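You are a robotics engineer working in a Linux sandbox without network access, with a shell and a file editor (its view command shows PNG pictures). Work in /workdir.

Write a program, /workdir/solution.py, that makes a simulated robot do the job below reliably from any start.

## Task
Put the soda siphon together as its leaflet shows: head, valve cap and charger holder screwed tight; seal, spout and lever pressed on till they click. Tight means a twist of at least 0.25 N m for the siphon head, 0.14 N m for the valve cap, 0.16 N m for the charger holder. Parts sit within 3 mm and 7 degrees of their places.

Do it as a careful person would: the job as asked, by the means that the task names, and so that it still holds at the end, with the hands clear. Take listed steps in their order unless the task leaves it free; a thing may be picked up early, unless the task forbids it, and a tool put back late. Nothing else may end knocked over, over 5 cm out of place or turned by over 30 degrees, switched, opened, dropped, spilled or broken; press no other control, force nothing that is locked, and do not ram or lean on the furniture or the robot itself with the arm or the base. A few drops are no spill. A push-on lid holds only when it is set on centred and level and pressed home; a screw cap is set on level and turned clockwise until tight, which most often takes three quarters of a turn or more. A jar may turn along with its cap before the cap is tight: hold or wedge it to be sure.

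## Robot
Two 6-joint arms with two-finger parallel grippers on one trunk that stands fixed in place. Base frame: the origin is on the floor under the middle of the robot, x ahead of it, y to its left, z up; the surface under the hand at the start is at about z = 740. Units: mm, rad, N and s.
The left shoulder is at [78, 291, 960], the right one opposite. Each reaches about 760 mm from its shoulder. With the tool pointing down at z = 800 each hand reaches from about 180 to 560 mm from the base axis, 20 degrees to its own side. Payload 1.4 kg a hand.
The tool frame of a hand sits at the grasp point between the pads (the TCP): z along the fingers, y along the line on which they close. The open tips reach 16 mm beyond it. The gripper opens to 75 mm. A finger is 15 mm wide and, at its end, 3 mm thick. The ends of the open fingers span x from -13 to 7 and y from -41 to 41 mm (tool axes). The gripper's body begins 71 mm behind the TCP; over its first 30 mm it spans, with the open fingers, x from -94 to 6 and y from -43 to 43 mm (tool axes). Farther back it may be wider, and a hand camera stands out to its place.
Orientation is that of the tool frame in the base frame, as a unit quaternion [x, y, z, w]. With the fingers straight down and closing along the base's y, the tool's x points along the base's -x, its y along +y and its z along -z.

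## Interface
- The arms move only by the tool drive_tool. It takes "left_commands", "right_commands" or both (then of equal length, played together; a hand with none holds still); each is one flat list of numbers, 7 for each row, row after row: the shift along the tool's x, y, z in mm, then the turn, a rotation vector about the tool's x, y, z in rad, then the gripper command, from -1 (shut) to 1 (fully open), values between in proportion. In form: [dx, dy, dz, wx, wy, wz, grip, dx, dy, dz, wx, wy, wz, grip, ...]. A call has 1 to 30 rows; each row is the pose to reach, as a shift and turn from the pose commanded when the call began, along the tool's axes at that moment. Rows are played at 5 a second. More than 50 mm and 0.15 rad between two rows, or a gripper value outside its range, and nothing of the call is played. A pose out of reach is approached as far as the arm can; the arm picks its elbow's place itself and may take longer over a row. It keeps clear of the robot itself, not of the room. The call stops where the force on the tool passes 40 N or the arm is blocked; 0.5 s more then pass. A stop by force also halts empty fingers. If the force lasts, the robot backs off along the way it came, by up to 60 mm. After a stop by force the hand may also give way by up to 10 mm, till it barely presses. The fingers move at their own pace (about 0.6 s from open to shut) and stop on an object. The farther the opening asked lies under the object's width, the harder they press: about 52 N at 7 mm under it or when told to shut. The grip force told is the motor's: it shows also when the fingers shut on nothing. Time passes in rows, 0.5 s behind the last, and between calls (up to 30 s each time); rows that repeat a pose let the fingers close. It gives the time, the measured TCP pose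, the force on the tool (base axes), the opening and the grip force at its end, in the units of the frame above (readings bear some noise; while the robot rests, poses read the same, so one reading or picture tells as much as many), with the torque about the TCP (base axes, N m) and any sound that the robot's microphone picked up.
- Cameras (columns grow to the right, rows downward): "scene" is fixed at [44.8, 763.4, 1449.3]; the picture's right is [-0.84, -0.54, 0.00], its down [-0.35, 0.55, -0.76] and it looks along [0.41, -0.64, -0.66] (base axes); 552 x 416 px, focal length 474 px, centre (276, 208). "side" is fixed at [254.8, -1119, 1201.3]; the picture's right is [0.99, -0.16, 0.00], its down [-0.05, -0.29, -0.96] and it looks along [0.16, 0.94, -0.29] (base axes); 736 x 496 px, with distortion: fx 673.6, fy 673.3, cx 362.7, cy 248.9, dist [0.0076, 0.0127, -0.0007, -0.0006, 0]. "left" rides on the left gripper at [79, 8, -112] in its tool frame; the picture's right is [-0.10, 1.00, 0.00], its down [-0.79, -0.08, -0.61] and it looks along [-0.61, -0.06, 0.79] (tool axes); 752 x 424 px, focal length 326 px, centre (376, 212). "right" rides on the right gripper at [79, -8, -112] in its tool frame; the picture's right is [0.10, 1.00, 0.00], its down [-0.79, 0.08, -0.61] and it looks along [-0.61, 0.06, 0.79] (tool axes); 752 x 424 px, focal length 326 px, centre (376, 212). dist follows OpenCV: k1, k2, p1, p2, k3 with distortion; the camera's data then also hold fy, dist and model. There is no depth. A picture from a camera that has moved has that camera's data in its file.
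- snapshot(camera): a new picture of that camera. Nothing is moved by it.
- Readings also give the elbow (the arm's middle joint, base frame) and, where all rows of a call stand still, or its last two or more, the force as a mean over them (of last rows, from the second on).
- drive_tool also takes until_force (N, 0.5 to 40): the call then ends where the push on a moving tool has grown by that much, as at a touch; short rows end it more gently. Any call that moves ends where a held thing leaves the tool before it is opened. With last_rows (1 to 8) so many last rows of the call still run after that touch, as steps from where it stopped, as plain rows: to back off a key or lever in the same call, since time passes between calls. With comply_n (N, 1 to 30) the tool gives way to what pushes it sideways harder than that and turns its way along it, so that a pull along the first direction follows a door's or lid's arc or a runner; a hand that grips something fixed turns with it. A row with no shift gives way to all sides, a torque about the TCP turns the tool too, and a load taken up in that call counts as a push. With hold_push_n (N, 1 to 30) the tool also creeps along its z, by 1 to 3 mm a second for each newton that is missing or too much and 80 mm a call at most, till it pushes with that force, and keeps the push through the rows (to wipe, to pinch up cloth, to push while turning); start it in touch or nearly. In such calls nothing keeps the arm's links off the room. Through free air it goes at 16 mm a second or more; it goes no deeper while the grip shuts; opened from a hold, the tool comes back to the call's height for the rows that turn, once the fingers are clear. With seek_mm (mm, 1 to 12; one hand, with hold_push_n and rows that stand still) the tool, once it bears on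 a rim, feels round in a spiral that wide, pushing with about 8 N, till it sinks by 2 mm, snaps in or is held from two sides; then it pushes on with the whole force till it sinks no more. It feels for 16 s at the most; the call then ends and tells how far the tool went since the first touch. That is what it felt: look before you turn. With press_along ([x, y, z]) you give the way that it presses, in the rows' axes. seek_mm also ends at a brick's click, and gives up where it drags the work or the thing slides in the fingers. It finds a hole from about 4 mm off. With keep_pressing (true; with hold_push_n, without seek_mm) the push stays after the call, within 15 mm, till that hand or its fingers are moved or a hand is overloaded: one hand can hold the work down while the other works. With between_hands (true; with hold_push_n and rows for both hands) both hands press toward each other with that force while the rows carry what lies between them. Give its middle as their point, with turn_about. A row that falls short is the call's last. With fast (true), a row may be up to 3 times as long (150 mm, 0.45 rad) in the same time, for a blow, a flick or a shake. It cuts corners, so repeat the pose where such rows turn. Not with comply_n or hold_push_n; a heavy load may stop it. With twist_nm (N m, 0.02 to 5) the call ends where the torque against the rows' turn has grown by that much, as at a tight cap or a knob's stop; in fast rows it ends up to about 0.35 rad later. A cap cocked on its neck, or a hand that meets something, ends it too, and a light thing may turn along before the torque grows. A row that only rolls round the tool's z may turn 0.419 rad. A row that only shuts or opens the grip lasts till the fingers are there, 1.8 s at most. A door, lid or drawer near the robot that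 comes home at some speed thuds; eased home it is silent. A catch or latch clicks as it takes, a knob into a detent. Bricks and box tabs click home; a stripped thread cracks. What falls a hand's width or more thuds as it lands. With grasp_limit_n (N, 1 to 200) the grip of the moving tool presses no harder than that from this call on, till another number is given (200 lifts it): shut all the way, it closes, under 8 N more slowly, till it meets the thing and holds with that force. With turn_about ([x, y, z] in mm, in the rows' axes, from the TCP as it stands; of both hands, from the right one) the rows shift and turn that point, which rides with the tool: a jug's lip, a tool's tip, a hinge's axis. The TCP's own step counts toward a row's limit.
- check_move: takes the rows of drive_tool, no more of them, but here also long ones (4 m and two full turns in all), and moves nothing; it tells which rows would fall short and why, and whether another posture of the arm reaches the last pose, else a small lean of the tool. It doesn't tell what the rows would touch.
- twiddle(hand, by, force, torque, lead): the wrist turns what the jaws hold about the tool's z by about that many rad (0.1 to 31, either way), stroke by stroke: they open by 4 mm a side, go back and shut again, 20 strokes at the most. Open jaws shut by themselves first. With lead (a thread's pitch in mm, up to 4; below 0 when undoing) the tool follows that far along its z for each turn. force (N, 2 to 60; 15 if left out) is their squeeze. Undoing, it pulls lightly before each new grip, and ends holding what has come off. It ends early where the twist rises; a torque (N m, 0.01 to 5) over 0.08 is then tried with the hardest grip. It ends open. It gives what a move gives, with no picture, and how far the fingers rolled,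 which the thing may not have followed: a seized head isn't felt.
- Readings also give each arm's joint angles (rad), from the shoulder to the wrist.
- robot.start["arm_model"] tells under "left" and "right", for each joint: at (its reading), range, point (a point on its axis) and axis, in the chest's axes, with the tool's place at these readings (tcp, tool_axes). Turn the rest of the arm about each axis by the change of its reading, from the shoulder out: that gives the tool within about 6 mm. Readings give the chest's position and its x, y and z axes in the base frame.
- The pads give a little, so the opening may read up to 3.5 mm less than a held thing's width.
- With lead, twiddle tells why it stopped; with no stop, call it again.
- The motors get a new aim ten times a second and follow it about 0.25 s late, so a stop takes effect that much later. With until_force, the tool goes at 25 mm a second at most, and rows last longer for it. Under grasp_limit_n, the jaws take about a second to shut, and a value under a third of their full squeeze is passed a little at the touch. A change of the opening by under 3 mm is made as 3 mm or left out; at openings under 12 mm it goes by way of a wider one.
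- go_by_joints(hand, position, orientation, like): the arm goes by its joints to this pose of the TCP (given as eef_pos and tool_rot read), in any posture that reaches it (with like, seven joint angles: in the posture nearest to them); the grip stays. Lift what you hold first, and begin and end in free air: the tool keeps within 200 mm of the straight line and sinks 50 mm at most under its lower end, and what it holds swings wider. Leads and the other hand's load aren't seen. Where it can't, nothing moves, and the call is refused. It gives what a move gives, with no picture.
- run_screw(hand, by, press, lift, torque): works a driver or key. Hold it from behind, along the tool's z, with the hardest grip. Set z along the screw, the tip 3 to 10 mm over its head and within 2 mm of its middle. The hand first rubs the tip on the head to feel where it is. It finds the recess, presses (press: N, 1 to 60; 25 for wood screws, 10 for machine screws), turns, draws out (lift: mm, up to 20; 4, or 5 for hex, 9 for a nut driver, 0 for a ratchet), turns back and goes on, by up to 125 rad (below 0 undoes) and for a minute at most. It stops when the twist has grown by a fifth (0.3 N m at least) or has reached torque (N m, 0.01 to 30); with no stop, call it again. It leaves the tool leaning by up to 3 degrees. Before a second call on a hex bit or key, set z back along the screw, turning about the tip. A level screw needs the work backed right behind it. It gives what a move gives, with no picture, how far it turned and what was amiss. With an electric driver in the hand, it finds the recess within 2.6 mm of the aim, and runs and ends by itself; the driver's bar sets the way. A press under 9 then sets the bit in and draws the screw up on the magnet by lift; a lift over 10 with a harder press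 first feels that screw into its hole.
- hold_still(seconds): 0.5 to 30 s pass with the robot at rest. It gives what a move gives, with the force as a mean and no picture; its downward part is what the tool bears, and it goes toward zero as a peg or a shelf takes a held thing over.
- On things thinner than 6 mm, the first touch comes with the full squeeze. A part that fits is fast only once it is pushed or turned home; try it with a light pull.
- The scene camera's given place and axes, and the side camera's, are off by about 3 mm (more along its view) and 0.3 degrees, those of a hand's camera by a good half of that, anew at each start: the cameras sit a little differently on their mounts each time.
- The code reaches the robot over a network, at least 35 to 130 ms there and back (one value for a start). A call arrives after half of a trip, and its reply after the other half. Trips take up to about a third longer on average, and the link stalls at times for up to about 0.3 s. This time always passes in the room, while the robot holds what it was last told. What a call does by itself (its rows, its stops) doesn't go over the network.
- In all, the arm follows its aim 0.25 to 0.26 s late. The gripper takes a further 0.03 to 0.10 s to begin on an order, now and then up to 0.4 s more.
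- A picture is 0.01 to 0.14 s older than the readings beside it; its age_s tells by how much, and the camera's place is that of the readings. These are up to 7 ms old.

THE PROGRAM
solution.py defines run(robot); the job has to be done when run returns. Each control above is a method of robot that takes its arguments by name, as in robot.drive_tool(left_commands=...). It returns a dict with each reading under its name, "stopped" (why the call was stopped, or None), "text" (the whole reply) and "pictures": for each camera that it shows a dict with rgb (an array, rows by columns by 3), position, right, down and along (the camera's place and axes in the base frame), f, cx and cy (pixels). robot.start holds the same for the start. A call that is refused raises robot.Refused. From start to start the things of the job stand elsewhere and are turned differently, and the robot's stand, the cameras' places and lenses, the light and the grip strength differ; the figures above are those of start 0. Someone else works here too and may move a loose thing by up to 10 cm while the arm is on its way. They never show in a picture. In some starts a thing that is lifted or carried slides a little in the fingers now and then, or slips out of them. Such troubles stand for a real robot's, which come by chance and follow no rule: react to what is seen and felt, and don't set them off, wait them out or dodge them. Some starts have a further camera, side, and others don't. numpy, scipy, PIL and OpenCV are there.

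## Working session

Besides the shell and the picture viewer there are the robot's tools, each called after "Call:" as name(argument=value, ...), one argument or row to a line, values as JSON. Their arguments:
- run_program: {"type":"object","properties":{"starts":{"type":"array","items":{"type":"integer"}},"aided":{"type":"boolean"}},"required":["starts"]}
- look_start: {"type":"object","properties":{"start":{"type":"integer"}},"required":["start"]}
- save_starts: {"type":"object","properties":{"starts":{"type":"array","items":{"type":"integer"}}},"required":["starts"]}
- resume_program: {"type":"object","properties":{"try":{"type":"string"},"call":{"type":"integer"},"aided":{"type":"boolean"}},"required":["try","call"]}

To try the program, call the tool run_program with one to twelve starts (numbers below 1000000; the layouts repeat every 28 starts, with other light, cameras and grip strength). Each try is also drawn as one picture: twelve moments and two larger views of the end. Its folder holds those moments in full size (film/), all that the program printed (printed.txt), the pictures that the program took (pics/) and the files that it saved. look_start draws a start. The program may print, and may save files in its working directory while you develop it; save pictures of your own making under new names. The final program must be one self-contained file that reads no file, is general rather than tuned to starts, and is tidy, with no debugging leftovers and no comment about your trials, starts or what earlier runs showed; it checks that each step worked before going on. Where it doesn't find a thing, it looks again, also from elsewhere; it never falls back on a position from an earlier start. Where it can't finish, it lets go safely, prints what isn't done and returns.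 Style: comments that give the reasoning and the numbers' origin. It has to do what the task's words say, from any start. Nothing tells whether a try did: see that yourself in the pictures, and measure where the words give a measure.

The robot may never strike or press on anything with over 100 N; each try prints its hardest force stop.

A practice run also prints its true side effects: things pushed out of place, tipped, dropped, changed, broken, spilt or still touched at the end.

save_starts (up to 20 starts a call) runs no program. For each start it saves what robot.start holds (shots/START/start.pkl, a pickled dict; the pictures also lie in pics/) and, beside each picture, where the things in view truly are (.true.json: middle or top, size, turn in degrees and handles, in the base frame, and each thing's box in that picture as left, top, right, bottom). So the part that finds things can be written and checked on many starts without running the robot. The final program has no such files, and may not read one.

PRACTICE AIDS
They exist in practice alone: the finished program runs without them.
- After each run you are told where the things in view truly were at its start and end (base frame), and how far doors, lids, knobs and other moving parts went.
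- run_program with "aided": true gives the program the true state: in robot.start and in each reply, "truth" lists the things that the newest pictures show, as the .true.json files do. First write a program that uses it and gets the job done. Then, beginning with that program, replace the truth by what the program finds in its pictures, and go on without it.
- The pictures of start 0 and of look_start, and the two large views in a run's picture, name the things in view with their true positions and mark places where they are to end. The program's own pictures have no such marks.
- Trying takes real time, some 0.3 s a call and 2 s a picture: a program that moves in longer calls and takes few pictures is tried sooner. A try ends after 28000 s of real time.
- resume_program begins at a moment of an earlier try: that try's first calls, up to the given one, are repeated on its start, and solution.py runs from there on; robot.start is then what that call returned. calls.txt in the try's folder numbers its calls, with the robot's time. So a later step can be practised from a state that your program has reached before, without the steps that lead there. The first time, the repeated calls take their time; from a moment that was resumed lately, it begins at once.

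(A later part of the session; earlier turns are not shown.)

```bash
cd /workdir; cat src/i_skills.py
```

```text
# ---------------------------------------------------------------------------
# Looking, picking up and setting down
# ---------------------------------------------------------------------------

# These six views of each hand cover the table in reach, and their turns show the wrist's errors.
SURVEY = [(290, 190, 1010, 0, -2), (380, 220, 1030, 0, 14), (470, 220, 1050, 0, 30), (400, 90, 1000, 80, 0),
          (430, 330, 1000, -80, 0), (330, 300, 995, 90, -12)]
SQUEEZE = {"riser": 20, "gasket": 10, "seal": 4, "spring": 10}  # N; thin plastic, rubber and the spring would give


class Hands(Planner):
    def __init__(self, robot):
        super().__init__(robot)
        self.held = dict.fromkeys(SIDE)  # the Hold that each hand grips
        self.as_picked = None  # how the last thing lay in the hand when it had just been lifted
        self.set_on = set()  # parts that were last let go on their seats
        self.presumed = set()  # those of them that weren't seen there, but nowhere else either

    def load(self, hand):
        return next((name for name in self.things() if self.parent[name] == hand), None)

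    def look(self, hands, *wanted):
        """Takes pictures and learns from all in them. Tells which things were seen in place and which missed."""
        pictures, seen = [self.snap(hand) for hand in hands], {}
        on_head = [name for name in wanted if self.parent[name] == "head"]
        for name in set(on_head) - SPINS:
            if min(self.grip.values()) > 0:  # shut fingers hold it still, and would pass for its edges
                self.loosen(name, sigmas(0.1, (1.5, 1.5, 3)))
                self.find_swing(name, pictures)
        # A fit of the spring in its tower would take the tower's edges for its own.
        sunk = {"spring"} & {name for name in on_head if self.height(name) < 9}
        for picture in pictures:
            for name, there in self.see(picture, set(wanted) - sunk).items():
                seen[name] = there or seen.get(name, False)
        if sunk or ("spring" in on_head and not seen.get("spring")):
            seen["spring"] = self.find_spring(pictures)
        return seen

    def miss(self, name):
        self.strayed.add(name)
        return Trouble(f"the {name} isn't where it was")

    def need(self, *names):
        if lost := self.strayed.intersection(names):
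            raise Lost(f"the {lost.pop()} has yet to be found")

    def park(self, hand):
        goal = aimed(hand, *PARKED)
        if np.linalg.norm(gap(self.pose(hand), goal)[:3]) > 30:
            self.travel(hand, goal)

    def survey(self):
        """Pictures of the whole table. Every survey after the first takes them from a little elsewhere."""
        pictures, aside = [], np.array([40, 60, 15, 25, 5]) * bool(self.support)
        for hand in SIDE:
            self.park(hand)
        for hand in [hand for hand in SIDE if not self.held[hand]]:
            for view in SURVEY:
                goal = aimed(hand, *(view + aside * self.chance.uniform(-1, 1, 5)))
                q = self.posture(hand, goal)
                if leeway(q) > 0 and Room(self, hand).clearance(goal, q, OPEN, True) > 20:
                    self.travel(hand, goal, OPEN)
                    pictures.append(self.snap(hand))
                    self.see_fingers(pictures[-1])
                    self.see(pictures[-1], [])
            self.park(hand)
        return pictures

    def close_views(self, hand, spot, radius):
        """Goes on to each of two views of a spot that lie at a wide angle."""
        across = []
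        self.park(OTHER[hand])
        for _ in range(2):
            if self.view(hand, spot, radius, across):
                yield
                across = [spot - self.pose(hand + " eye")[:3, 3]]

    def free_hand(self, spot):
        hand = "left" if spot[1] > 0 else "right"
        return OTHER[hand] if self.held[hand] else hand

    def inspect(self, name):
        """Seeks a thing in close pictures of where it was thought to be. Its neighbours may have strayed with it."""
        self.strayed.add(name)
        spot, pictures, seen = apply(self.pose(name), SHAPES[name].middle), [], []
        hand, stack = self.free_hand(spot), name in self.parent.values()
        near = [other for other in self.placed() if other in SEATS and not self.parent[other]
                and math.dist(spot, apply(self.pose(other), SHAPES[other].middle)) < 150]
        for _ in self.close_views(hand, spot + 40 * stack * UP, SHAPES[name].radius):
            pictures.append(self.snap(hand))
            seen.append(self.see(pictures[-1], near))
        if pictures and stack:
            self.find_siphon(pictures)
        elif pictures:
            self.find(pictures, [name], spot)
        self.strayed.update(other for other in near if {each.get(other) for each in seen} - {None} == {False})

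    def seek(self, name):
        """Looks for a thing where it last was, then all over the table. What shows but faintly gets a close look."""
        if name in self.parent:
            self.inspect(name)
        if name in self.strayed and name not in self.parent.values():
            self.find(self.survey(), [name])
            if name not in self.strayed and self.support[name] < 0.6:
                self.inspect(name)
        if name in self.strayed:
            if name not in self.set_on:
                raise Lost(f"the {name} is nowhere to be seen")
            self.expect(name, 1)
            self.strayed.remove(name)
            self.presumed.add(name)

    def expect(self, name, doubt):
        """Takes a part to be on its seat, for want of better knowledge."""
        seat = SEATS[name]
        spread = sigmas((1, 1, 1 + seat.loose / 2), 2) * doubt
        self.add(name, seat.parent, seat.T @ shift(z=seat.loose / 2), np.diag(spread ** 2))
        self.set_on.add(name)

    def lose(self, name):
        """Notes that a part has left the fingers: into its seat if it was over that, else somewhere on the table."""
        self.held[self.parent[name]] = None
        if self.over_seat(name):
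            self.expect(name, 2.5)
        else:
            T = resting(name, RESTS[name][0], *self.pose(name)[:2, 3], 0)
            self.add(name, None, T, resting_spread(name, T, 5, 5))
            self.strayed.add(name)

    def begin(self):
        """Finds all things on the table."""
        for hand in SIDE:
            x, y, z = self.read[hand][:3, 3]
            if z < 985 and self.floor > TABLE:
                self.slide(hand, pose((min(x, 400), y, 990), self.read[hand]))
        if self.floor > TABLE:
            pictures = self.survey()
            # The boldest things set the cameras right. The leaflet comes next, as its print may pass for a small part.
            self.find(pictures, list(CUES)[:7])
            if "bottle" in self.strayed:
                raise Lost("the bottle is nowhere to be seen")
            self.find_leaflet(pictures)
            self.find_table(pictures)
            self.find(pictures)
            self.floor = TABLE
        for name in SEATS:
            if name in self.strayed or self.support[name] < 0.5 or not usual(name, self.pose(name)):
                self.seek(name)
                self.support[name] = 1

    def close_in(self, name, hand, T, opening, stops):
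        """Brings a hand to the pose T on a thing, looking anew when it is so many mm from there."""
        anchors = {name} | ({"head"} if self.parent[name] == "head" else set())
        for back in stops:
            self.slide(hand, self.pose(name) @ T @ shift(z=-back))
            self.unsettle(name, 1 + back / 12)
            seen = self.look([hand], *anchors)
            if {seen[anchor] for anchor in anchors if anchor in seen} == {False}:
                raise self.miss(self.root(name))
            if self.grip[hand] != opening:
                self.fingers(hand, opening)
        goal = self.pose(name) @ T
        self.slide(hand, goal, 8)
        if self.settle(hand, goal, 0.8) > 3 + self.setbacks:
            self.withdraw(hand, 18)
            self.strayed.add(self.root(name))
            raise Trouble(f"something is in the way at the {name}")

    def squeeze(self, name, hand, width, force):
        self.fingers(hand, 0, grasp_limit_n=force)
        if not self.grips(hand, width):
            raise self.miss(self.root(name))

    def grips(self, hand, width):
        """Whether the fingers have stopped on something so wide. The pads give by up to 3.5 mm."""
        return max(width - 5, 0.6) < self.opening[hand] < width + 3

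    def pick(self, name, grasp):
        hand, lift, base = grasp.hand, 25, self.parent[name]
        if base:
            lift = max(SEATS[name].entry + HOVER - self.height(name), 5)
        self.park(OTHER[hand])
        self.presumed.discard(name)
        near = self.pose(name) @ grasp.T @ shift(z=-BACK)
        roomy = Room(self, hand).clearance(near, self.posture(hand, near), OPEN) > 8
        self.travel(hand, near, OPEN if roomy else grasp.opening)
        self.close_in(name, hand, grasp.T, grasp.opening, (BACK, 18))
        self.squeeze(name, hand, grasp.hold.width, SQUEEZE.get(name, 200))
        # The pads centre the part between them and set its sides along them.
        pads = pose(apply(self.pose(name), grasp.hold.frame[:3, 3]), self.pose(hand))
        T, off = inv(pads) @ self.pose(name), apply(inv(self.pose(hand)), pads[:3, 3])[1]
        axis, spread = (T @ grasp.hold.frame)[:3, 2], sigmas((0.5, 0.2, 0.5), (0.5, 1.5, 0.5))
        if abs(axis[1]) > 0.14:
            T, spread = pose(R=swing(axis, axis * (1, 0, 1))) @ T, 4 * spread
        self.hang(name, hand, pads @ shift(y=-off) @ T, pads, (1, 0, 1, 1, 1, 1), spread)
        self.held[hand] = grasp.hold
        self.set_on.discard(name)
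        if base and angle((T := self.pose(name))[:3, 2], UP) < 20:  # it would jam if it were drawn out leaning
            self.slide(hand, pose(T[:3, 3], swing(T[:3, 2], UP) @ T[:3, :3]) @ inv(self.local[name]), 4)
        goal = shift(z=lift) @ self.pose(hand)
        self.slide(hand, goal, 8)
        self.settle(hand, goal, 6)  # a load makes the wrist sag
        self.look([hand], name)
        self.as_picked = self.local[name]

    def aim(self, kind, name, T):
        """The pose, spun as suits the arm, in which to leave a held part at a station; None if there is none."""
        hand, grasp = self.parent[name], inv(self.local[name])
        free = name in ROUND or (name in SPINS and T[2, 2] > 0.99)
        family = Family(self.held[hand], 0, spins(10 if free else 360) @ grasp)
        station = kind(self, {hand: Room(self, hand, OTHER[hand])}, name, T, [family], 0.2)
        station.costs[hand] += np.abs(self.posture(hand, T @ family.poses) - self.q[hand]).max(axis=1) / 5
        _, best = station.best(hand, 0)
        return None if best is None else T @ best @ inv(grasp)

    def let_go(self, name, parent, T, spread, play):
        hand = self.parent[name]
        self.fingers(hand, self.held[hand].width + 2 * play)
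        self.add(name, parent, inv(self.pose(parent)) @ T, spread)
        self.held[hand] = None

    def set_down(self, name, T=None):
        """Puts a held thing on the table: at a pose if that can be done, else wherever it can."""
        # Where the fingers reach below it, it has to be let go a little above the table.
        anywhere = (shift(z=lift) @ resting(name, rest, *spot, degrees) for lift in (0, 3, 8, 18)
                    for rest in RESTS[name] for spot in itertools.islice(self.free_spots(name), 5)
                    for degrees in bearings(rest, 30, name in SPINS))
        aims = (self.aim(OnTable, name, T) for T in itertools.chain([] if T is None else [T], anywhere))
        hand, T = self.parent[name], next((T for T in aims if T is not None), None)
        if T is None:
            raise Trouble(f"the {name} can't be set down")
        self.park(OTHER[hand])
        above = shift(z=25) @ T @ inv(self.local[name])
        ways = (self.low_way(hand, above, shun) for shun in (1, 0.25, 0) if name == "bottle")
        if poses := next(filter(None, ways), None):
            self.thread(hand, poses, 22)
        else:
            self.travel(hand, above)
        self.unsettle(name)
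        self.look([hand], name)
        self.slide(hand, shift(z=4) @ T @ inv(self.local[name]), 8)
        self.step(hand, (lowest(name, T) - 1 - lowest(name, self.pose(name))) * UP, 1.5)
        off = gap(T, self.pose(name))[:3]
        if np.linalg.norm(off) > 15 or lowest(name, self.pose(name)) > lowest(name, T) + 7:
            self.vacant &= np.linalg.norm(PLACES - T[:2, 3], axis=2) > 30
            self.step(hand, 30 * UP)
            raise Trouble(f"the {name} doesn't come down on the table")
        T = shift(*off[:2], TABLE - lowest(name, T)) @ T
        self.let_go(name, None, T, resting_spread(name, T, 4, 4), PLAY)
        self.withdraw(hand, BACK)
        self.loosen(hand, sigmas(2, 0.3))
        if not self.look([hand], name).get(name):
            self.seek(name)

    def hemming(self, spot):
        """The cost of the parts that would be hard to take, each in its turn, if the siphon were built at a spot."""
        cost = 0
        with contextlib.ExitStack() as stack:
            stack.enter_context(self.supposing("bottle", shift(*spot, TABLE)))
            for name in SEATS:
                cost += np.clip(OnTable(self, self.rooms(), name, self.pose(name), families(name)).least() - 6, 0, 15)
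                stack.enter_context(self.supposing(name, self.seat(name)))
        return cost

    def move_bottle(self):
        """Stands the bottle where both arms can work on it, and it is in the way of as little as may be."""
        if self.parent["bottle"]:
            return self.set_down("bottle")
        self.need("bottle")
        rooms, kinds, spots = self.rooms(), families("bottle"), list(itertools.islice(self.free_spots("bottle"), 6))
        here, *stations = [OnTable(self, rooms, "bottle", T, kinds)
                           for T in [self.pose("bottle")] + [shift(*spot, TABLE) for spot in spots]]
        stays = [math.dist(spot, here.T[:2, 3]) < 25 for spot in spots]
        _, index = cheapest(2 * np.arange(len(spots)), lambda k: (
            self.hemming(spots[k]) if stays[k] or transfer(here, stations[k]) else np.inf), 6)
        if index is not None and not stays[index]:
            self.pick("bottle", transfer(here, stations[index]))
            self.set_down("bottle", stations[index].T)

    def draw_in(self, name):
        """Draws a low part to where it can be taken, with the shut fingertips on its middle or in its hole.

        With the camera rolled to the side, they reach some 40 mm farther than any grasp. They steepen on the way,
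        so that the palm passes over what stands nearer.
        """
        start, over = self.pose(name), apply(self.pose(name), SHAPES[name].middle) + 50 * UP
        hand, sunk = self.free_hand(over), SHAPES[name].cast(start, over, -UP[None])[0][0]
        tip = pose((*over[:2], max(over[2] - sunk, TABLE + 5))) @ turn("z", heading(over - shoulder(hand)))
        tools = np.array([[tip @ turn("z", yaw) @ turn("y", steeper - lean) @ DOWN @ turn("z", roll) @ shift(z=-16)
                           for yaw in range(-20, 21, 10) for lean in range(30, 61, 5) for roll in (-90, -70, 70, 90)]
                          for steeper in (0, 6, 12)])
        room, options = Room(self, hand, name, OTHER[hand]), []
        for far, veer in itertools.product((40, 70), range(-60, 61, 20)):
            shifts = np.array([pose(-far * share * (tip @ turn("z", veer))[:3, 0]) for share in (0, 0.5, 1)])
            ways = np.array([tools[0] @ shift(z=-BACK), *shifts[:, None] @ tools])
            postures = self.posture(hand, ways)
            cost, index = cheapest(strain(postures).max(axis=0) + self.whim(ways.shape[1]), lambda k: crowding(min(
                room.clearance(T, q, 1) for T, q in zip(ways[:, k], postures[:, k]))), 20)
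            if index is not None and min(room.tree.query(apply(T @ start, SHAPES[name].skin))[0].min() for T in shifts[1:]) > 5:
                taking = OnTable(self, self.rooms(name), name, shifts[-1] @ start, families(name)).least()
                options.append((cost + min(taking, 15 + abs(veer) / 20), shifts[-1], ways[:, index]))
        if not options:
            raise Trouble(f"the {name} is out of reach")
        _, drawn, (near, first, _, last) = min(options, key=lambda option: option[0])
        self.park(OTHER[hand])
        self.travel(hand, near, 1)
        self.close_in(name, hand, inv(start) @ first, 1, (BACK, 18))
        self.slide(hand, last @ inv(first) @ self.pose(hand), 5)
        self.slide(hand, shift(z=25) @ self.pose(hand))
        self.local[name] = drawn @ self.local[name]
        self.seek(name)

    def fetch(self, name):
        """Takes a part in hand so that it can be fitted, by way of the table if need be."""
        for good in (6, 12, 99):
            tall = highest(name, self.pose(name)) > TABLE + 40
            ways = [(1, 0), (0.45, 0)] + ([(0.45, 25), (0.45, -25)] if tall else [])
            plans = (self.plan(name, *way, good) for way in ways)
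            grasp, stop = next((plan for plan in plans if plan[0]), (None, None))
            if grasp:
                self.pick(name, grasp)
                if stop is None:
                    return
                self.set_down(name, stop.T)
            elif self.setbacks and not tall:
                self.draw_in(name)
            else:
                self.strayed.add(name)  # it may not lie quite as it seemed to
                raise Trouble(f"there is no way to take the {name}")
        raise Trouble(f"the {name} doesn't come to lie as it should")


# ---------------------------------------------------------------------------
# Fitting the parts
# ---------------------------------------------------------------------------

class Fitter(Hands):
    def __init__(self, robot):
        super().__init__(robot)
        self.seated, self.done = set(), []  # parts that are on their seats, and those that need nothing more
        self.wound = self.firm = 0  # since a part was set on: the degrees it was screwed, and the firm twists it got

    def tool_for(self, name, height, aside=(0, 0, 0), spun=None):
        """The tool's pose that has the held part above its seat."""
        seat = self.seat(name)
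        if name in SPINS:
            seat = seat @ turn("z", heading((inv(seat) @ (self.pose(name) if spun is None else spun))[:3, 0]))
        return pose(aside) @ seat @ shift(z=height) @ inv(self.local[name])

    def watch(self, hand, spot, drop, anew=False):
        """Brings the other hand's camera to see a spot from the side, leaving this hand room to go down."""
        other = OTHER[hand]
        lines = [spot - self.pose(each + " eye")[:3, 3] for each in [hand] + [other, other] * anew]
        self.view(other, spot, 12, lines, drop)

    def carry(self, name):
        """Takes a held part to just above its entry, with the other hand watching."""
        hand, entry, T = self.parent[name], SEATS[name].entry, self.aim(OnSeat, name, self.seat(name))
        if T is None:
            self.set_down(name)
            raise Trouble(f"the {name} can't be fitted as it was held")
        self.park(OTHER[hand])
        self.travel(hand, self.tool_for(name, entry + HOVER + 3, spun=T))
        self.watch(hand, apply(T, (0, 0, entry + 3)), self.height(name))

    def sight(self, name, doubt):
        """Looks with both cameras at a held part and its seat, which may both have moved; tells whether the part shows."""
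        hand, base = self.parent[name], SEATS[name].parent
        pictures = [self.snap(hand), self.snap(OTHER[hand])]
        for share in (doubt, 3, 6):
            self.unsettle(name, share)
            self.unsettle(base, share / 2)
            seen = [self.see(picture, (name, base)) for picture in pictures]
            part, seat = ({each.get(thing) for each in seen} - {None} for thing in (name, base))
            if False not in part and seat != {False}:
                break
        # The pads are 10 mm wide, so a fit that has the part's axis farther than that from them has gone astray.
        if np.hypot(*apply(inv(self.local[name] @ self.held[hand].frame), (1, 0, 11))[:2]) > 12:
            self.add(name, hand, self.as_picked, np.diag(sigmas(1.5, 3) ** 2))
            self.loosen(hand, sigmas(3, 0.5))
            raise Trouble(f"the {name} was mistaken for something else")
        if seat == {False}:
            raise self.miss("bottle")
        if part == {False} or angle(self.pose(name)[:3, 2], UP) > 12:
            raise Trouble(f"the {name} has turned in the fingers")
        return True in part

    def lower(self, name, goal, aside):
        """Lowers a held part towards a height above its seat; tells whether it got there.

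        The arm is a spring of 1 to 3 N/mm, so a part that is caught shows as a lag behind the command, as a force,
        or by being pushed aside. Short steps keep all that small: 2 N sideways would tip the bottle.
        """
        hand, entry, lag, forces = self.parent[name], SEATS[name].entry, -1.0, []  # friction takes up the first mm
        while (now := self.height(name)) > goal + 0.6:
            way = self.astray(name) + aside[:2]
            if np.linalg.norm(way) > 2.5 and len(forces) > 1 and now < entry + 1:
                return False
            down = 1.5 if now > entry - 4 or now < goal + 3 or lag > 1 else 8 if goal + 16 < now < entry - 16 else 2.5
            if entry + 1 < now < entry + 3.5 and np.linalg.norm(way) > 0.7 and len(forces) < 5:
                down = 0.5  # it waits above the rim till it is centred
            reply = self.step(hand, (*np.clip(0.7 * way, -1.2, 1.2) * (lag < 1), -down), max(down / 3, 1.6))
            lag = max(0.8 * lag + down - (now - self.height(name)), 0)
            forces.append(reply[hand + "_ft_force"][2])
            if lag > 2.3 or (len(forces) > 2 and forces[-1] > np.median(forces[:-1]) + 4):
                return False
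        return True

    def insert(self, name):
        """Pecks at a seat till the part goes in as far as the fingers allow.

        The closest fits have 0.4 mm of play, and both the pictures and each move are off by about as much. So a
        part that is caught is lifted and tried again close by, in a widening pattern and with other views of it.
        """
        hand, seat = self.parent[name], SEATS[name]
        level, shows = seat.entry, self.sight(name, 1.5)
        self.slide(hand, self.tool_for(name, level + HOVER), 6)
        for peck in range(16):
            if peck % 4 == 3 or not shows:
                self.slide(hand, self.tool_for(name, seat.entry + HOVER), 6)
                self.watch(hand, apply(self.seat(name), (0, 0, seat.entry + 3)), self.height(name), True)
                level = seat.entry
            aside = 0.17 * math.sqrt(peck) * turn("z", 137.5 * peck)[:3, 0]
            self.slide(hand, self.tool_for(name, level + 4.5, aside), 4)
            shows = self.sight(name, 0.6 if peck else 0.3)
            if not shows and level == seat.entry:
                continue
            self.slide(hand, self.tool_for(name, level + 4, aside), 4)
            goal = release_height(name, inv(self.local[name]), self.held[hand].width)
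            # A part that is deep in a bore may as well drop the last bit.
            enough = min(goal + max(seat.rim / 14, 2), seat.mouth - 1)
            if self.lower(name, goal, aside) or self.height(name) < enough:
                # A light part may have been pushed up between the pads instead.
                self.sight(name, 1)
                if self.height(name) < enough and np.linalg.norm(self.astray(name)) < 2.7:
                    return
            self.step(hand, 4 * UP, 2)
            level, shows = min(self.height(name) + 8, seat.entry), True
        raise Trouble(f"the {name} doesn't go in")

    def proud(self, name):
        """How far above its seat a part stands that has been set on but not yet fastened."""
        return 0 if name in CLICKS and self.clicked else SEATS[name].loose

    def release(self, name):
        """Lets a part go in its seat, and checks that it stays there."""
        hand = self.parent[name]
        T = self.tool_for(name, self.proud(name)) @ self.local[name]
        # A spout or lever droops by 6 degrees on its pin, and may swing on it.
        spread = sigmas((0.7, 0.7, 2), (1.5, 1.5, 3) if name in SPINS else (2, 5, 0))
        wide = min(self.held[hand].width + 2 * PLAY, OPEN)
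        roomy = Room(self, hand).clearance(self.pose(hand), self.q[hand], wide) > 4
        self.let_go(name, SEATS[name].parent, T, np.diag(spread ** 2), PLAY if roomy else 3)
        self.set_on.add(name)
        self.wound = self.firm = 0
        self.withdraw(hand, 35)
        self.check(name, [hand, OTHER[hand]])

    def sits(self, name, hands):
        """Whether a part is seen to be set on as it should, or is hidden in its seat."""
        def looks():
            if hands:
                yield hands
                self.loosen(name, sigmas((1.5, 1.5, 5), 5))
                yield hands
            spot = apply(self.seat(name), (0, 0, SEATS[name].entry))
            hand = self.free_hand(spot)
            for _ in self.close_views(hand, spot, 15):
                yield [hand]

        shown = False
        for cameras in looks():
            seen = self.look(cameras, name, SEATS[name].parent).get(name)
            shown, off = seen or (shown and seen is None), inv(self.seat(name)) @ self.pose(name)
            # A part on its way home is no worse off than one that has just been set on.
            if ((seen is not False or name in self.presumed) and np.abs(off[:2, 3]).max() < 2.7
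                    and -2.7 < off[2, 3] < self.proud(name) + 2.7 and angle(off[:3, 2], UP) < SEATS[name].droop):
                self.seated.add(name)
                return True
        self.seated.discard(name)
        if not shown:
            self.strayed.add(name)
        return False

    def check(self, name, hands):
        if not self.sits(name, hands):
            raise Trouble(f"the {name} doesn't sit as it should")
```

```bash
cd /workdir; cat src/k_job.py src/j_fasten.py
```

```text
# ---------------------------------------------------------------------------
# The job
# ---------------------------------------------------------------------------

TRIES = 10  # for each step


class Job(Fastener):
    def effort(self, name):
        """The cost of what is still to do with a part, as the siphon now stands."""
        cost = self.stroke(name)[0] if name in THREADS else self.pressing(name)[0] if name in CLICKS else 0
        if name in self.seated:
            return cost
        rooms, kinds = self.rooms(name), families(name)
        here, seat = OnTable(self, rooms, name, self.pose(name), kinds), OnSeat(self, rooms, name, self.seat(name), kinds)
        # A grasp that can't be had where the part lies can be had after setting it down elsewhere,
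        # and what can't be fastened as it stands may yet be after another turn.
        return seat.least(np.minimum(here.rough, np.minimum.reduceat(here.bias(), here.starts[:-1]) + 4)) + min(cost, 12)

    def orient(self, name):
        """Turns the siphon so that a seat off its axis lies well for the hands."""
        if not SEATS[name].T[:2, 3].any():
            return
        turns = np.arange(0, 360, 30)

        def turned(index, reckon):
            with self.supposing("bottle", self.pose("bottle") @ turn("z", -turns[index])):
                return reckon(name)

        costs = (turns > 0) * 2 + turns / 180 + [turned(index, self.effort) for index in range(len(turns))]
        _, index = cheapest(costs, lambda index: 0 if name in self.seated or turned(index, self.plan)[0] else 50, 6)
        if index:
            self.turn_siphon(turns[index])

    def mount(self, name):
        self.need("bottle", name)
        if self.parent[name] == SEATS[name].parent and name not in self.seated:
            if not self.sits(name, []) and name in self.strayed:
                raise Trouble(f"the {name} isn't on its seat")
        if self.parent[name] in SIDE and self.setbacks % 3 == 2:
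            self.set_down(name)  # a new grasp may do better
        if name not in self.seated:
            if self.parent[name] not in SIDE:
                self.orient(name)
                self.fetch(name)
            self.carry(name)
            self.insert(name)
            self.release(name)
        if name in THREADS or (name in CLICKS and not self.clicked):
            if self.effort(name) > 8:
                self.orient(name)
            (self.screw if name in THREADS else self.press)(name)
        self.done.append(name)

    def back_off(self):
        """Ends any push, and takes the hands out of the work."""
        for hand in SIDE:
            if self.force[hand].any():
                self.bear(hand, np.zeros(3))
        # An empty hand that is in the clear goes first, as it may be in the other's way.
        clearances = {hand: Room(self, hand, OTHER[hand]).clearance_at(self.q[hand]) for hand in SIDE}
        for hand in sorted(SIDE, key=lambda hand: (bool(self.load(hand)), -clearances[hand])):
            name = self.load(hand)
            if name:
                self.fingers(hand, 0)
                if not self.grips(hand, self.held[hand].width):
                    self.lose(name)
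                    name = None
            if self.over_seat(name):
                lift = max(SEATS[name].entry + HOVER - self.height(name), 0) * UP
                try:
                    self.slide(hand, pose(lift) @ self.pose(hand), 6)
                except NoWay:  # at a joint's limit, the robot leans the tool as it must
                    self.step(hand, lift)
            elif not name and clearances[hand] < 15:
                self.fingers(hand, self.opening[hand] + PLAY)
                self.withdraw(hand, BACK)
            elif not name:
                self.park(hand)

    def recover(self):
        """Finds again what has strayed. Setbacks that go on may come from the siphon having been moved."""
        if self.setbacks % 3 == 0 and "bottle" in self.parent.values():
            self.strayed.add("bottle")
        sought = set()
        while name := next((name for name in self.things() if name in self.strayed - sought), None):
            sought.add(name)
            with contextlib.suppress(Lost):  # it may not be needed yet, and show again later
                self.seek(name)

    def attempt(self, step, *args):
        """Does a step, starting over from where things stand after each setback."""
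        for self.setbacks in range(TRIES):
            try:
                if self.setbacks:
                    self.back_off()
                    if step != self.finish:
                        self.recover()
                return step(*args)
            except (Trouble, self.robot.Refused) as trouble:
                print(f"Setback: {trouble}.")
        raise Trouble("too many setbacks")

    def finish(self):
        """Leaves both hands empty and clear of everything."""
        self.back_off()
        for hand in SIDE:
            if name := self.load(hand):
                self.set_down(name)
        for hand in SIDE:
            self.park(hand)

    def work(self):
        self.attempt(self.begin)
        self.attempt(self.move_bottle)
        for name in SEATS:
            self.clicked = False
            self.attempt(self.mount, name)


def run(robot):
    job = Job(robot)
    try:
        job.work()
        print("The siphon is put together.", *[f"The {name} was put in, but not seen in place." for name in job.presumed])
    except Trouble:
        print("Not done:", ", ".join(name for name in SEATS if name not in job.done))
    try:
        job.attempt(job.finish)
    except Trouble:
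        print("Not done: taking the hands clear.")


# ---------------------------------------------------------------------------
# Screwing and pressing
# ---------------------------------------------------------------------------

# Where each screwed part is gripped, and the twist (N m) that the task asks for.
THREADS = {"head": (Hold(shift(z=53), 22.4), 0.25), "cap": (Hold(shift(z=11), 32), 0.14),
           "holder": (Hold(shift(z=62), 29.6), 0.16)}
FREE = 1040  # degrees for which each thread runs freely; it then gets stiff, and stops after three turns
# Where each part that clicks is pressed. Spout and lever are gripped, since they lock at whatever bearing they have
# when they click. The seal ends flush with its ring, so the fingertips, 10 mm apart, just bear on it.
CLICKS = {"spout": Hold(shift(z=13), 15.4, False), "seal": Hold(shift(z=9.7), 10), "lever": Hold(shift(z=39), 15.8, False)}


def from_above(middle, degrees, lean, depth):
    """Tool poses that lean about the pads' line, with the fingertips so deep beyond a point."""
    return pose(middle) @ np.array([turn("z", a) for a in degrees]) @ turn("y", -lean) @ DOWN @ shift(-1, 0, depth - 16)


class Fastener(Fitter):
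    def downward(self, hand, force, share=0.7):
        """A push from the fingertips that ends so near the middle of the bottle's foot that it can't tip it."""
        way = self.pose("bottle")[:3, 3] - apply(self.pose(hand), (0, 0, 12))
        return force * unit(way * (share, share, 1))

    def stroke(self, name, degrees=None):
        """The cost, hand, first tool pose on the seat, and sweep of the best stroke that turns a screwed part.

        With degrees, it is the whole siphon that is to turn so far, with this part for a handle.
        """
        hold, options = THREADS[name][0], []
        middle = apply(self.seat(name) @ shift(z=self.height(name) if name in self.seated else 0), hold.frame[:3, 3])
        axis = self.pose("bottle")[:3, 3] if degrees else middle
        sweeps = np.arange(0, min(degrees or 150, 150) + 10, 10)
        turns = pose(axis) @ np.array([turn("z", -a) for a in sweeps]) @ pose(-axis)
        for hand, room in self.rooms(name).items():
            for lean in (10, 15, 20, 25, 35):
                firsts = from_above(middle, range(0, 360, 10), lean, 8)
                poses = turns[:, None] @ firsts
                postures = self.posture(hand, np.array([poses, shift(z=-10) @ poses, poses @ shift(z=-20)]))
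                free = leeway(postures).min(axis=0) > 0.08
                clear = [within and room.clearance(T, q, hold.width + 2 * PLAY) > 3
                         for T, q, within in zip(firsts, postures[0, 0], free[0])]
                free &= [np.roll(clear, 0 if degrees else k) for k in range(len(sweeps))]
                sweep = 10 * free.cumprod(axis=0).sum(axis=0) - 10
                if sweep.max() >= min(40, sweeps[-1]):
                    first = np.flatnonzero(sweep == sweep.max())
                    options.append(((sweeps[-1] - sweep.max()) / 30 + lean / 15, hand,
                                    inv(self.seat(name)) @ firsts[first[len(first) // 2]], sweep.max()))
        return min(options, key=lambda option: option[0], default=(np.inf, None, None, 0))

    def reach(self, name, hand, T, opening):
        """Takes a hand to 20 mm short of a pose on the siphon."""
        if hand is None:
            raise Trouble(f"no hand can get at the {name}")
        self.park(OTHER[hand])
        self.travel(hand, (self.seat if name in SPINS else self.pose)(name) @ T @ shift(z=-20), opening)

    def turn_siphon(self, degrees):
        """Turns the siphon clockwise on the table by its topmost screwed part, which can't come loose that way."""
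        name = [name for name in THREADS if name in self.done][-1]
        width = THREADS[name][0].width
        while degrees > 7:
            _, hand, T, sweep = self.stroke(name, degrees)
            self.reach(name, hand, T, width + 2 * PLAY)
            self.close_in(name, hand, inv(self.pose(name)) @ self.seat(name) @ T, width + 2 * PLAY, (20,))
            self.squeeze(name, hand, width, 200)
            before = self.pose("head")
            turned = self.spin(hand, self.pose("bottle")[:3, 3], min(sweep, degrees))
            self.local["bottle"] = self.local["bottle"] @ turn("z", -turned)
            self.fingers(hand, width + 2 * PLAY)
            self.withdraw(hand, 25)
            self.loosen("bottle", sigmas((3, 3, 0), (0, 0, 5)))
            seen = self.look([hand], name, "head")
            if not (seen.get(name) or seen.get("head")):
                raise self.miss("bottle")
            degrees -= max((-heading((inv(before) @ self.pose("head"))[:3, 0]) + 20) % 360 - 20, 5)

    def screw(self, name):
        """Screws a part down: in long strokes while it runs freely, then in small steps up to its stop.

        A long stroke against the stop could turn the siphon along unfelt, and drag it over. The joints' friction
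        mostly puts 0.1 N m into the reading, at times 0.25. So the part is tight at 0.33 N m over its due, or,
        if the pads slip or the siphon turns along, once three grips have come to 0.15 N m over it.
        """
        (hold, torque), seat = THREADS[name], SEATS[name]
        _, hand, T, sweep = self.stroke(name)
        self.reach(name, hand, T, hold.width + 2 * PLAY)
        first = (self.seat(name) @ T)[:3, :3]
        for grips in range(FREE // sweep + 12):
            middle = apply(self.pose(name), hold.frame[:3, 3])
            grasp = inv(self.pose(name)) @ pose(middle, first) @ shift(-1, 0, 8 - 16)
            self.close_in(name, hand, grasp, hold.width + 2 * PLAY, (0,) if grips else (20, 0))
            self.squeeze(name, hand, hold.width, 200)
            middle, free, turned, most = apply(self.pose(name), hold.frame[:3, 3]), FREE - self.wound, 0, 0
            if free > 10:
                self.bear(hand, self.downward(hand, 12))
                turned = self.spin(hand, middle, min(sweep, free), twist_nm=0.15)
            if free <= 10 or self.last["stopped"]:
                more, most = self.tighten(hand, middle, torque + 0.33, min(sweep + 15 - turned, 46))
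                self.loosen("bottle", sigmas((1, 1, 0), (0, 0, more / 6)), pose(middle))
                turned += more
            self.bear(hand, np.zeros(3))
            self.fingers(hand, hold.width + 2 * PLAY)
            self.wound += turned
            sunk = min(seat.loose * turned / 1080, self.height(name))
            self.local[name] = self.local[name] @ shift(z=-sunk) @ turn("z", -turned)
            self.loosen(name, sigmas((0, 0, 0.3), (0, 0, 5)))
            self.unsettle(name, 2)
            self.firm += most > torque + 0.15
            if tight := most > torque + 0.33 or self.firm >= 3:
                self.withdraw(hand, 25)
            if most and name == "head":  # the pads may slip round its tower by 25 degrees before they bite
                self.find_swing(name, [self.snap(hand)])
            self.look([hand], name, "head")
            if tight and self.height(name) < seat.loose / 2:
                return
            if tight:
                raise Trouble(f"the {name} jams before it is home")
            self.spin(hand, middle, -turned)
        if self.height(name) > seat.loose / 2:
            self.seated.discard(name)
        raise Trouble(f"the {name} doesn't get tight")

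    def tighten(self, hand, middle, torque, degrees):
        """Twists in small steps up to a torque, unless the siphon drags the hand aside. Tells the turn and the torque.

        Pressed flat on the table, the bottle stands 0.025 N m for each newton, and gives way before a thread would.
        """
        self.bear(hand, self.downward(hand, 22, 1))
        held, turned, most = apply(inv(self.pose(hand)), middle), 0, 0
        for _ in range(int(degrees / 2)):
            turned += self.spin(hand, middle, 2)
            most = max(most, self.last[hand + "_ft_torque"][2])
            if most > torque or self.last["stopped"] or math.dist(apply(self.pose(hand), held)[:2], middle[:2]) > 4:
                break
        return turned + self.spin(hand, middle, -2), most

    def pressing(self, name):
        """The cost, hand and tool pose on the seat that suit pressing a part home."""
        hold, options = CLICKS[name], []
        middle = apply(self.seat(name), hold.frame[:3, 3])
        degrees = np.arange(0, 360, 15 if hold.round else 180) + heading(self.seat(name)[:3, 0])
        poses = np.concatenate([from_above(middle, degrees, lean, 0) for lean in range(-15, 36, 5)])
        poses = poses @ (shift(x=-0.3) if hold.round else shift(z=7))
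        line = unit((self.pose("bottle")[:3, 3] - middle) * (0.7, 0.7, 1))
        # A part that has swung on its pin is gripped as it stands, and turned back.
        swung = self.pose(name) @ inv(self.seat(name)) if name in self.seated and not hold.round else pose()
        above, met = shift(z=4) @ poses, shift(z=4) @ swung @ poses
        ways = np.array([above, met, met @ shift(z=-20), above @ shift(z=-20), shift(z=-15) @ poses])
        for hand, room in self.rooms(name).items():
            postures = self.posture(hand, ways)
            # The wrist is soft, so it had best lie on the line of the push.
            wrists = poses[:, :3] @ np.r_[-WRIST_TO_TCP, 1] - middle
            costs = strain(postures, 0.1).max(axis=0) + np.linalg.norm(np.cross(wrists, line), axis=1) / 25
            opening = hold.width + (0 if hold.round else 2 * PLAY)
            cost, index = cheapest(costs + self.whim(len(costs)), lambda k: crowding(min(
                room.clearance(T, q, opening) for T, q in zip(ways[:3, k], postures[:3, k]))), 20)
            if index is not None:
                options.append((cost, hand, inv(self.seat(name)) @ poses[index]))
        return min(options, key=lambda option: option[0], default=(np.inf, None, None))

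    def press(self, name):
        hold, (_, hand, T) = CLICKS[name], self.pressing(name)
        opening = hold.width + (0 if hold.round else 2 * PLAY)
        self.reach(name, hand, T, opening)
        self.watch(hand, apply(self.pose(name), hold.frame[:3, 3]), 25)
        self.unsettle(name, 2)
        self.look([hand, OTHER[hand]], name, "head")
        if hold.round:
            above = shift(z=self.height(name) + 3)
            self.close_in(name, hand, inv(self.pose(name)) @ self.seat(name) @ above @ T, opening, (4,))
            self.step(hand, -3 * UP, 1)
        else:
            self.close_in(name, hand, T, opening, (8,))
            self.squeeze(name, hand, hold.width, 200)
            self.straighten(name, hand)
        self.push(hand)
        self.fingers(hand, opening)
        self.withdraw(hand, 25)
        if self.clicked:
            self.local[name] = self.local[name] @ shift(z=-self.height(name))
        self.loosen(name, sigmas((0.2, 0.2, 1.5), 2))
        self.unsettle(name, 2)
        if not self.clicked:
            self.check(name, [hand, OTHER[hand]])
            raise Trouble(f"the {name} doesn't click")
        self.look([hand, OTHER[hand]], name, "head")

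    def straighten(self, name, hand):
        """Sets a gripped part upright on its pin and turns it to its bearing."""
        for turns in range(5):
            self.loosen(name, sigmas(0.2, (2, 2, 1)))
            self.unsettle(name, 0.5)
            seen = self.look([hand, OTHER[hand]], name, "head").get(name)
            off = gap(self.pose(name), self.seat(name)) * (0, 0, 0, 1, 1, 1)
            if seen and np.abs(off / sigmas(1, (3, 3, 1.5))).max() < 1 + turns / 4:
                return
            straight = nudge(self.pose(name), off)
            self.slide(hand, straight @ inv(self.pose(name)) @ self.pose(hand), 4)
            self.local[name] = inv(self.pose("head")) @ straight
        raise Trouble(f"the {name} doesn't come to point the right way")

    def push(self, hand):
        """Pushes ever harder till something clicks, staying under the robot's force stop at 40 N."""
        start, way = apply(self.pose(hand), (0, 0, 16)), self.downward(hand, 1)
        for force in range(6, 60, 3):
            reply = self.bear(hand, force * way)
            slid = np.linalg.norm((apply(self.pose(hand), (0, 0, 16)) - start)[:2]) > 12
            if self.clicked or slid or reply["stopped"] or np.linalg.norm(reply[hand + "_ft_force"]) > 37:
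                break
        self.bear(hand, np.zeros(3))
```

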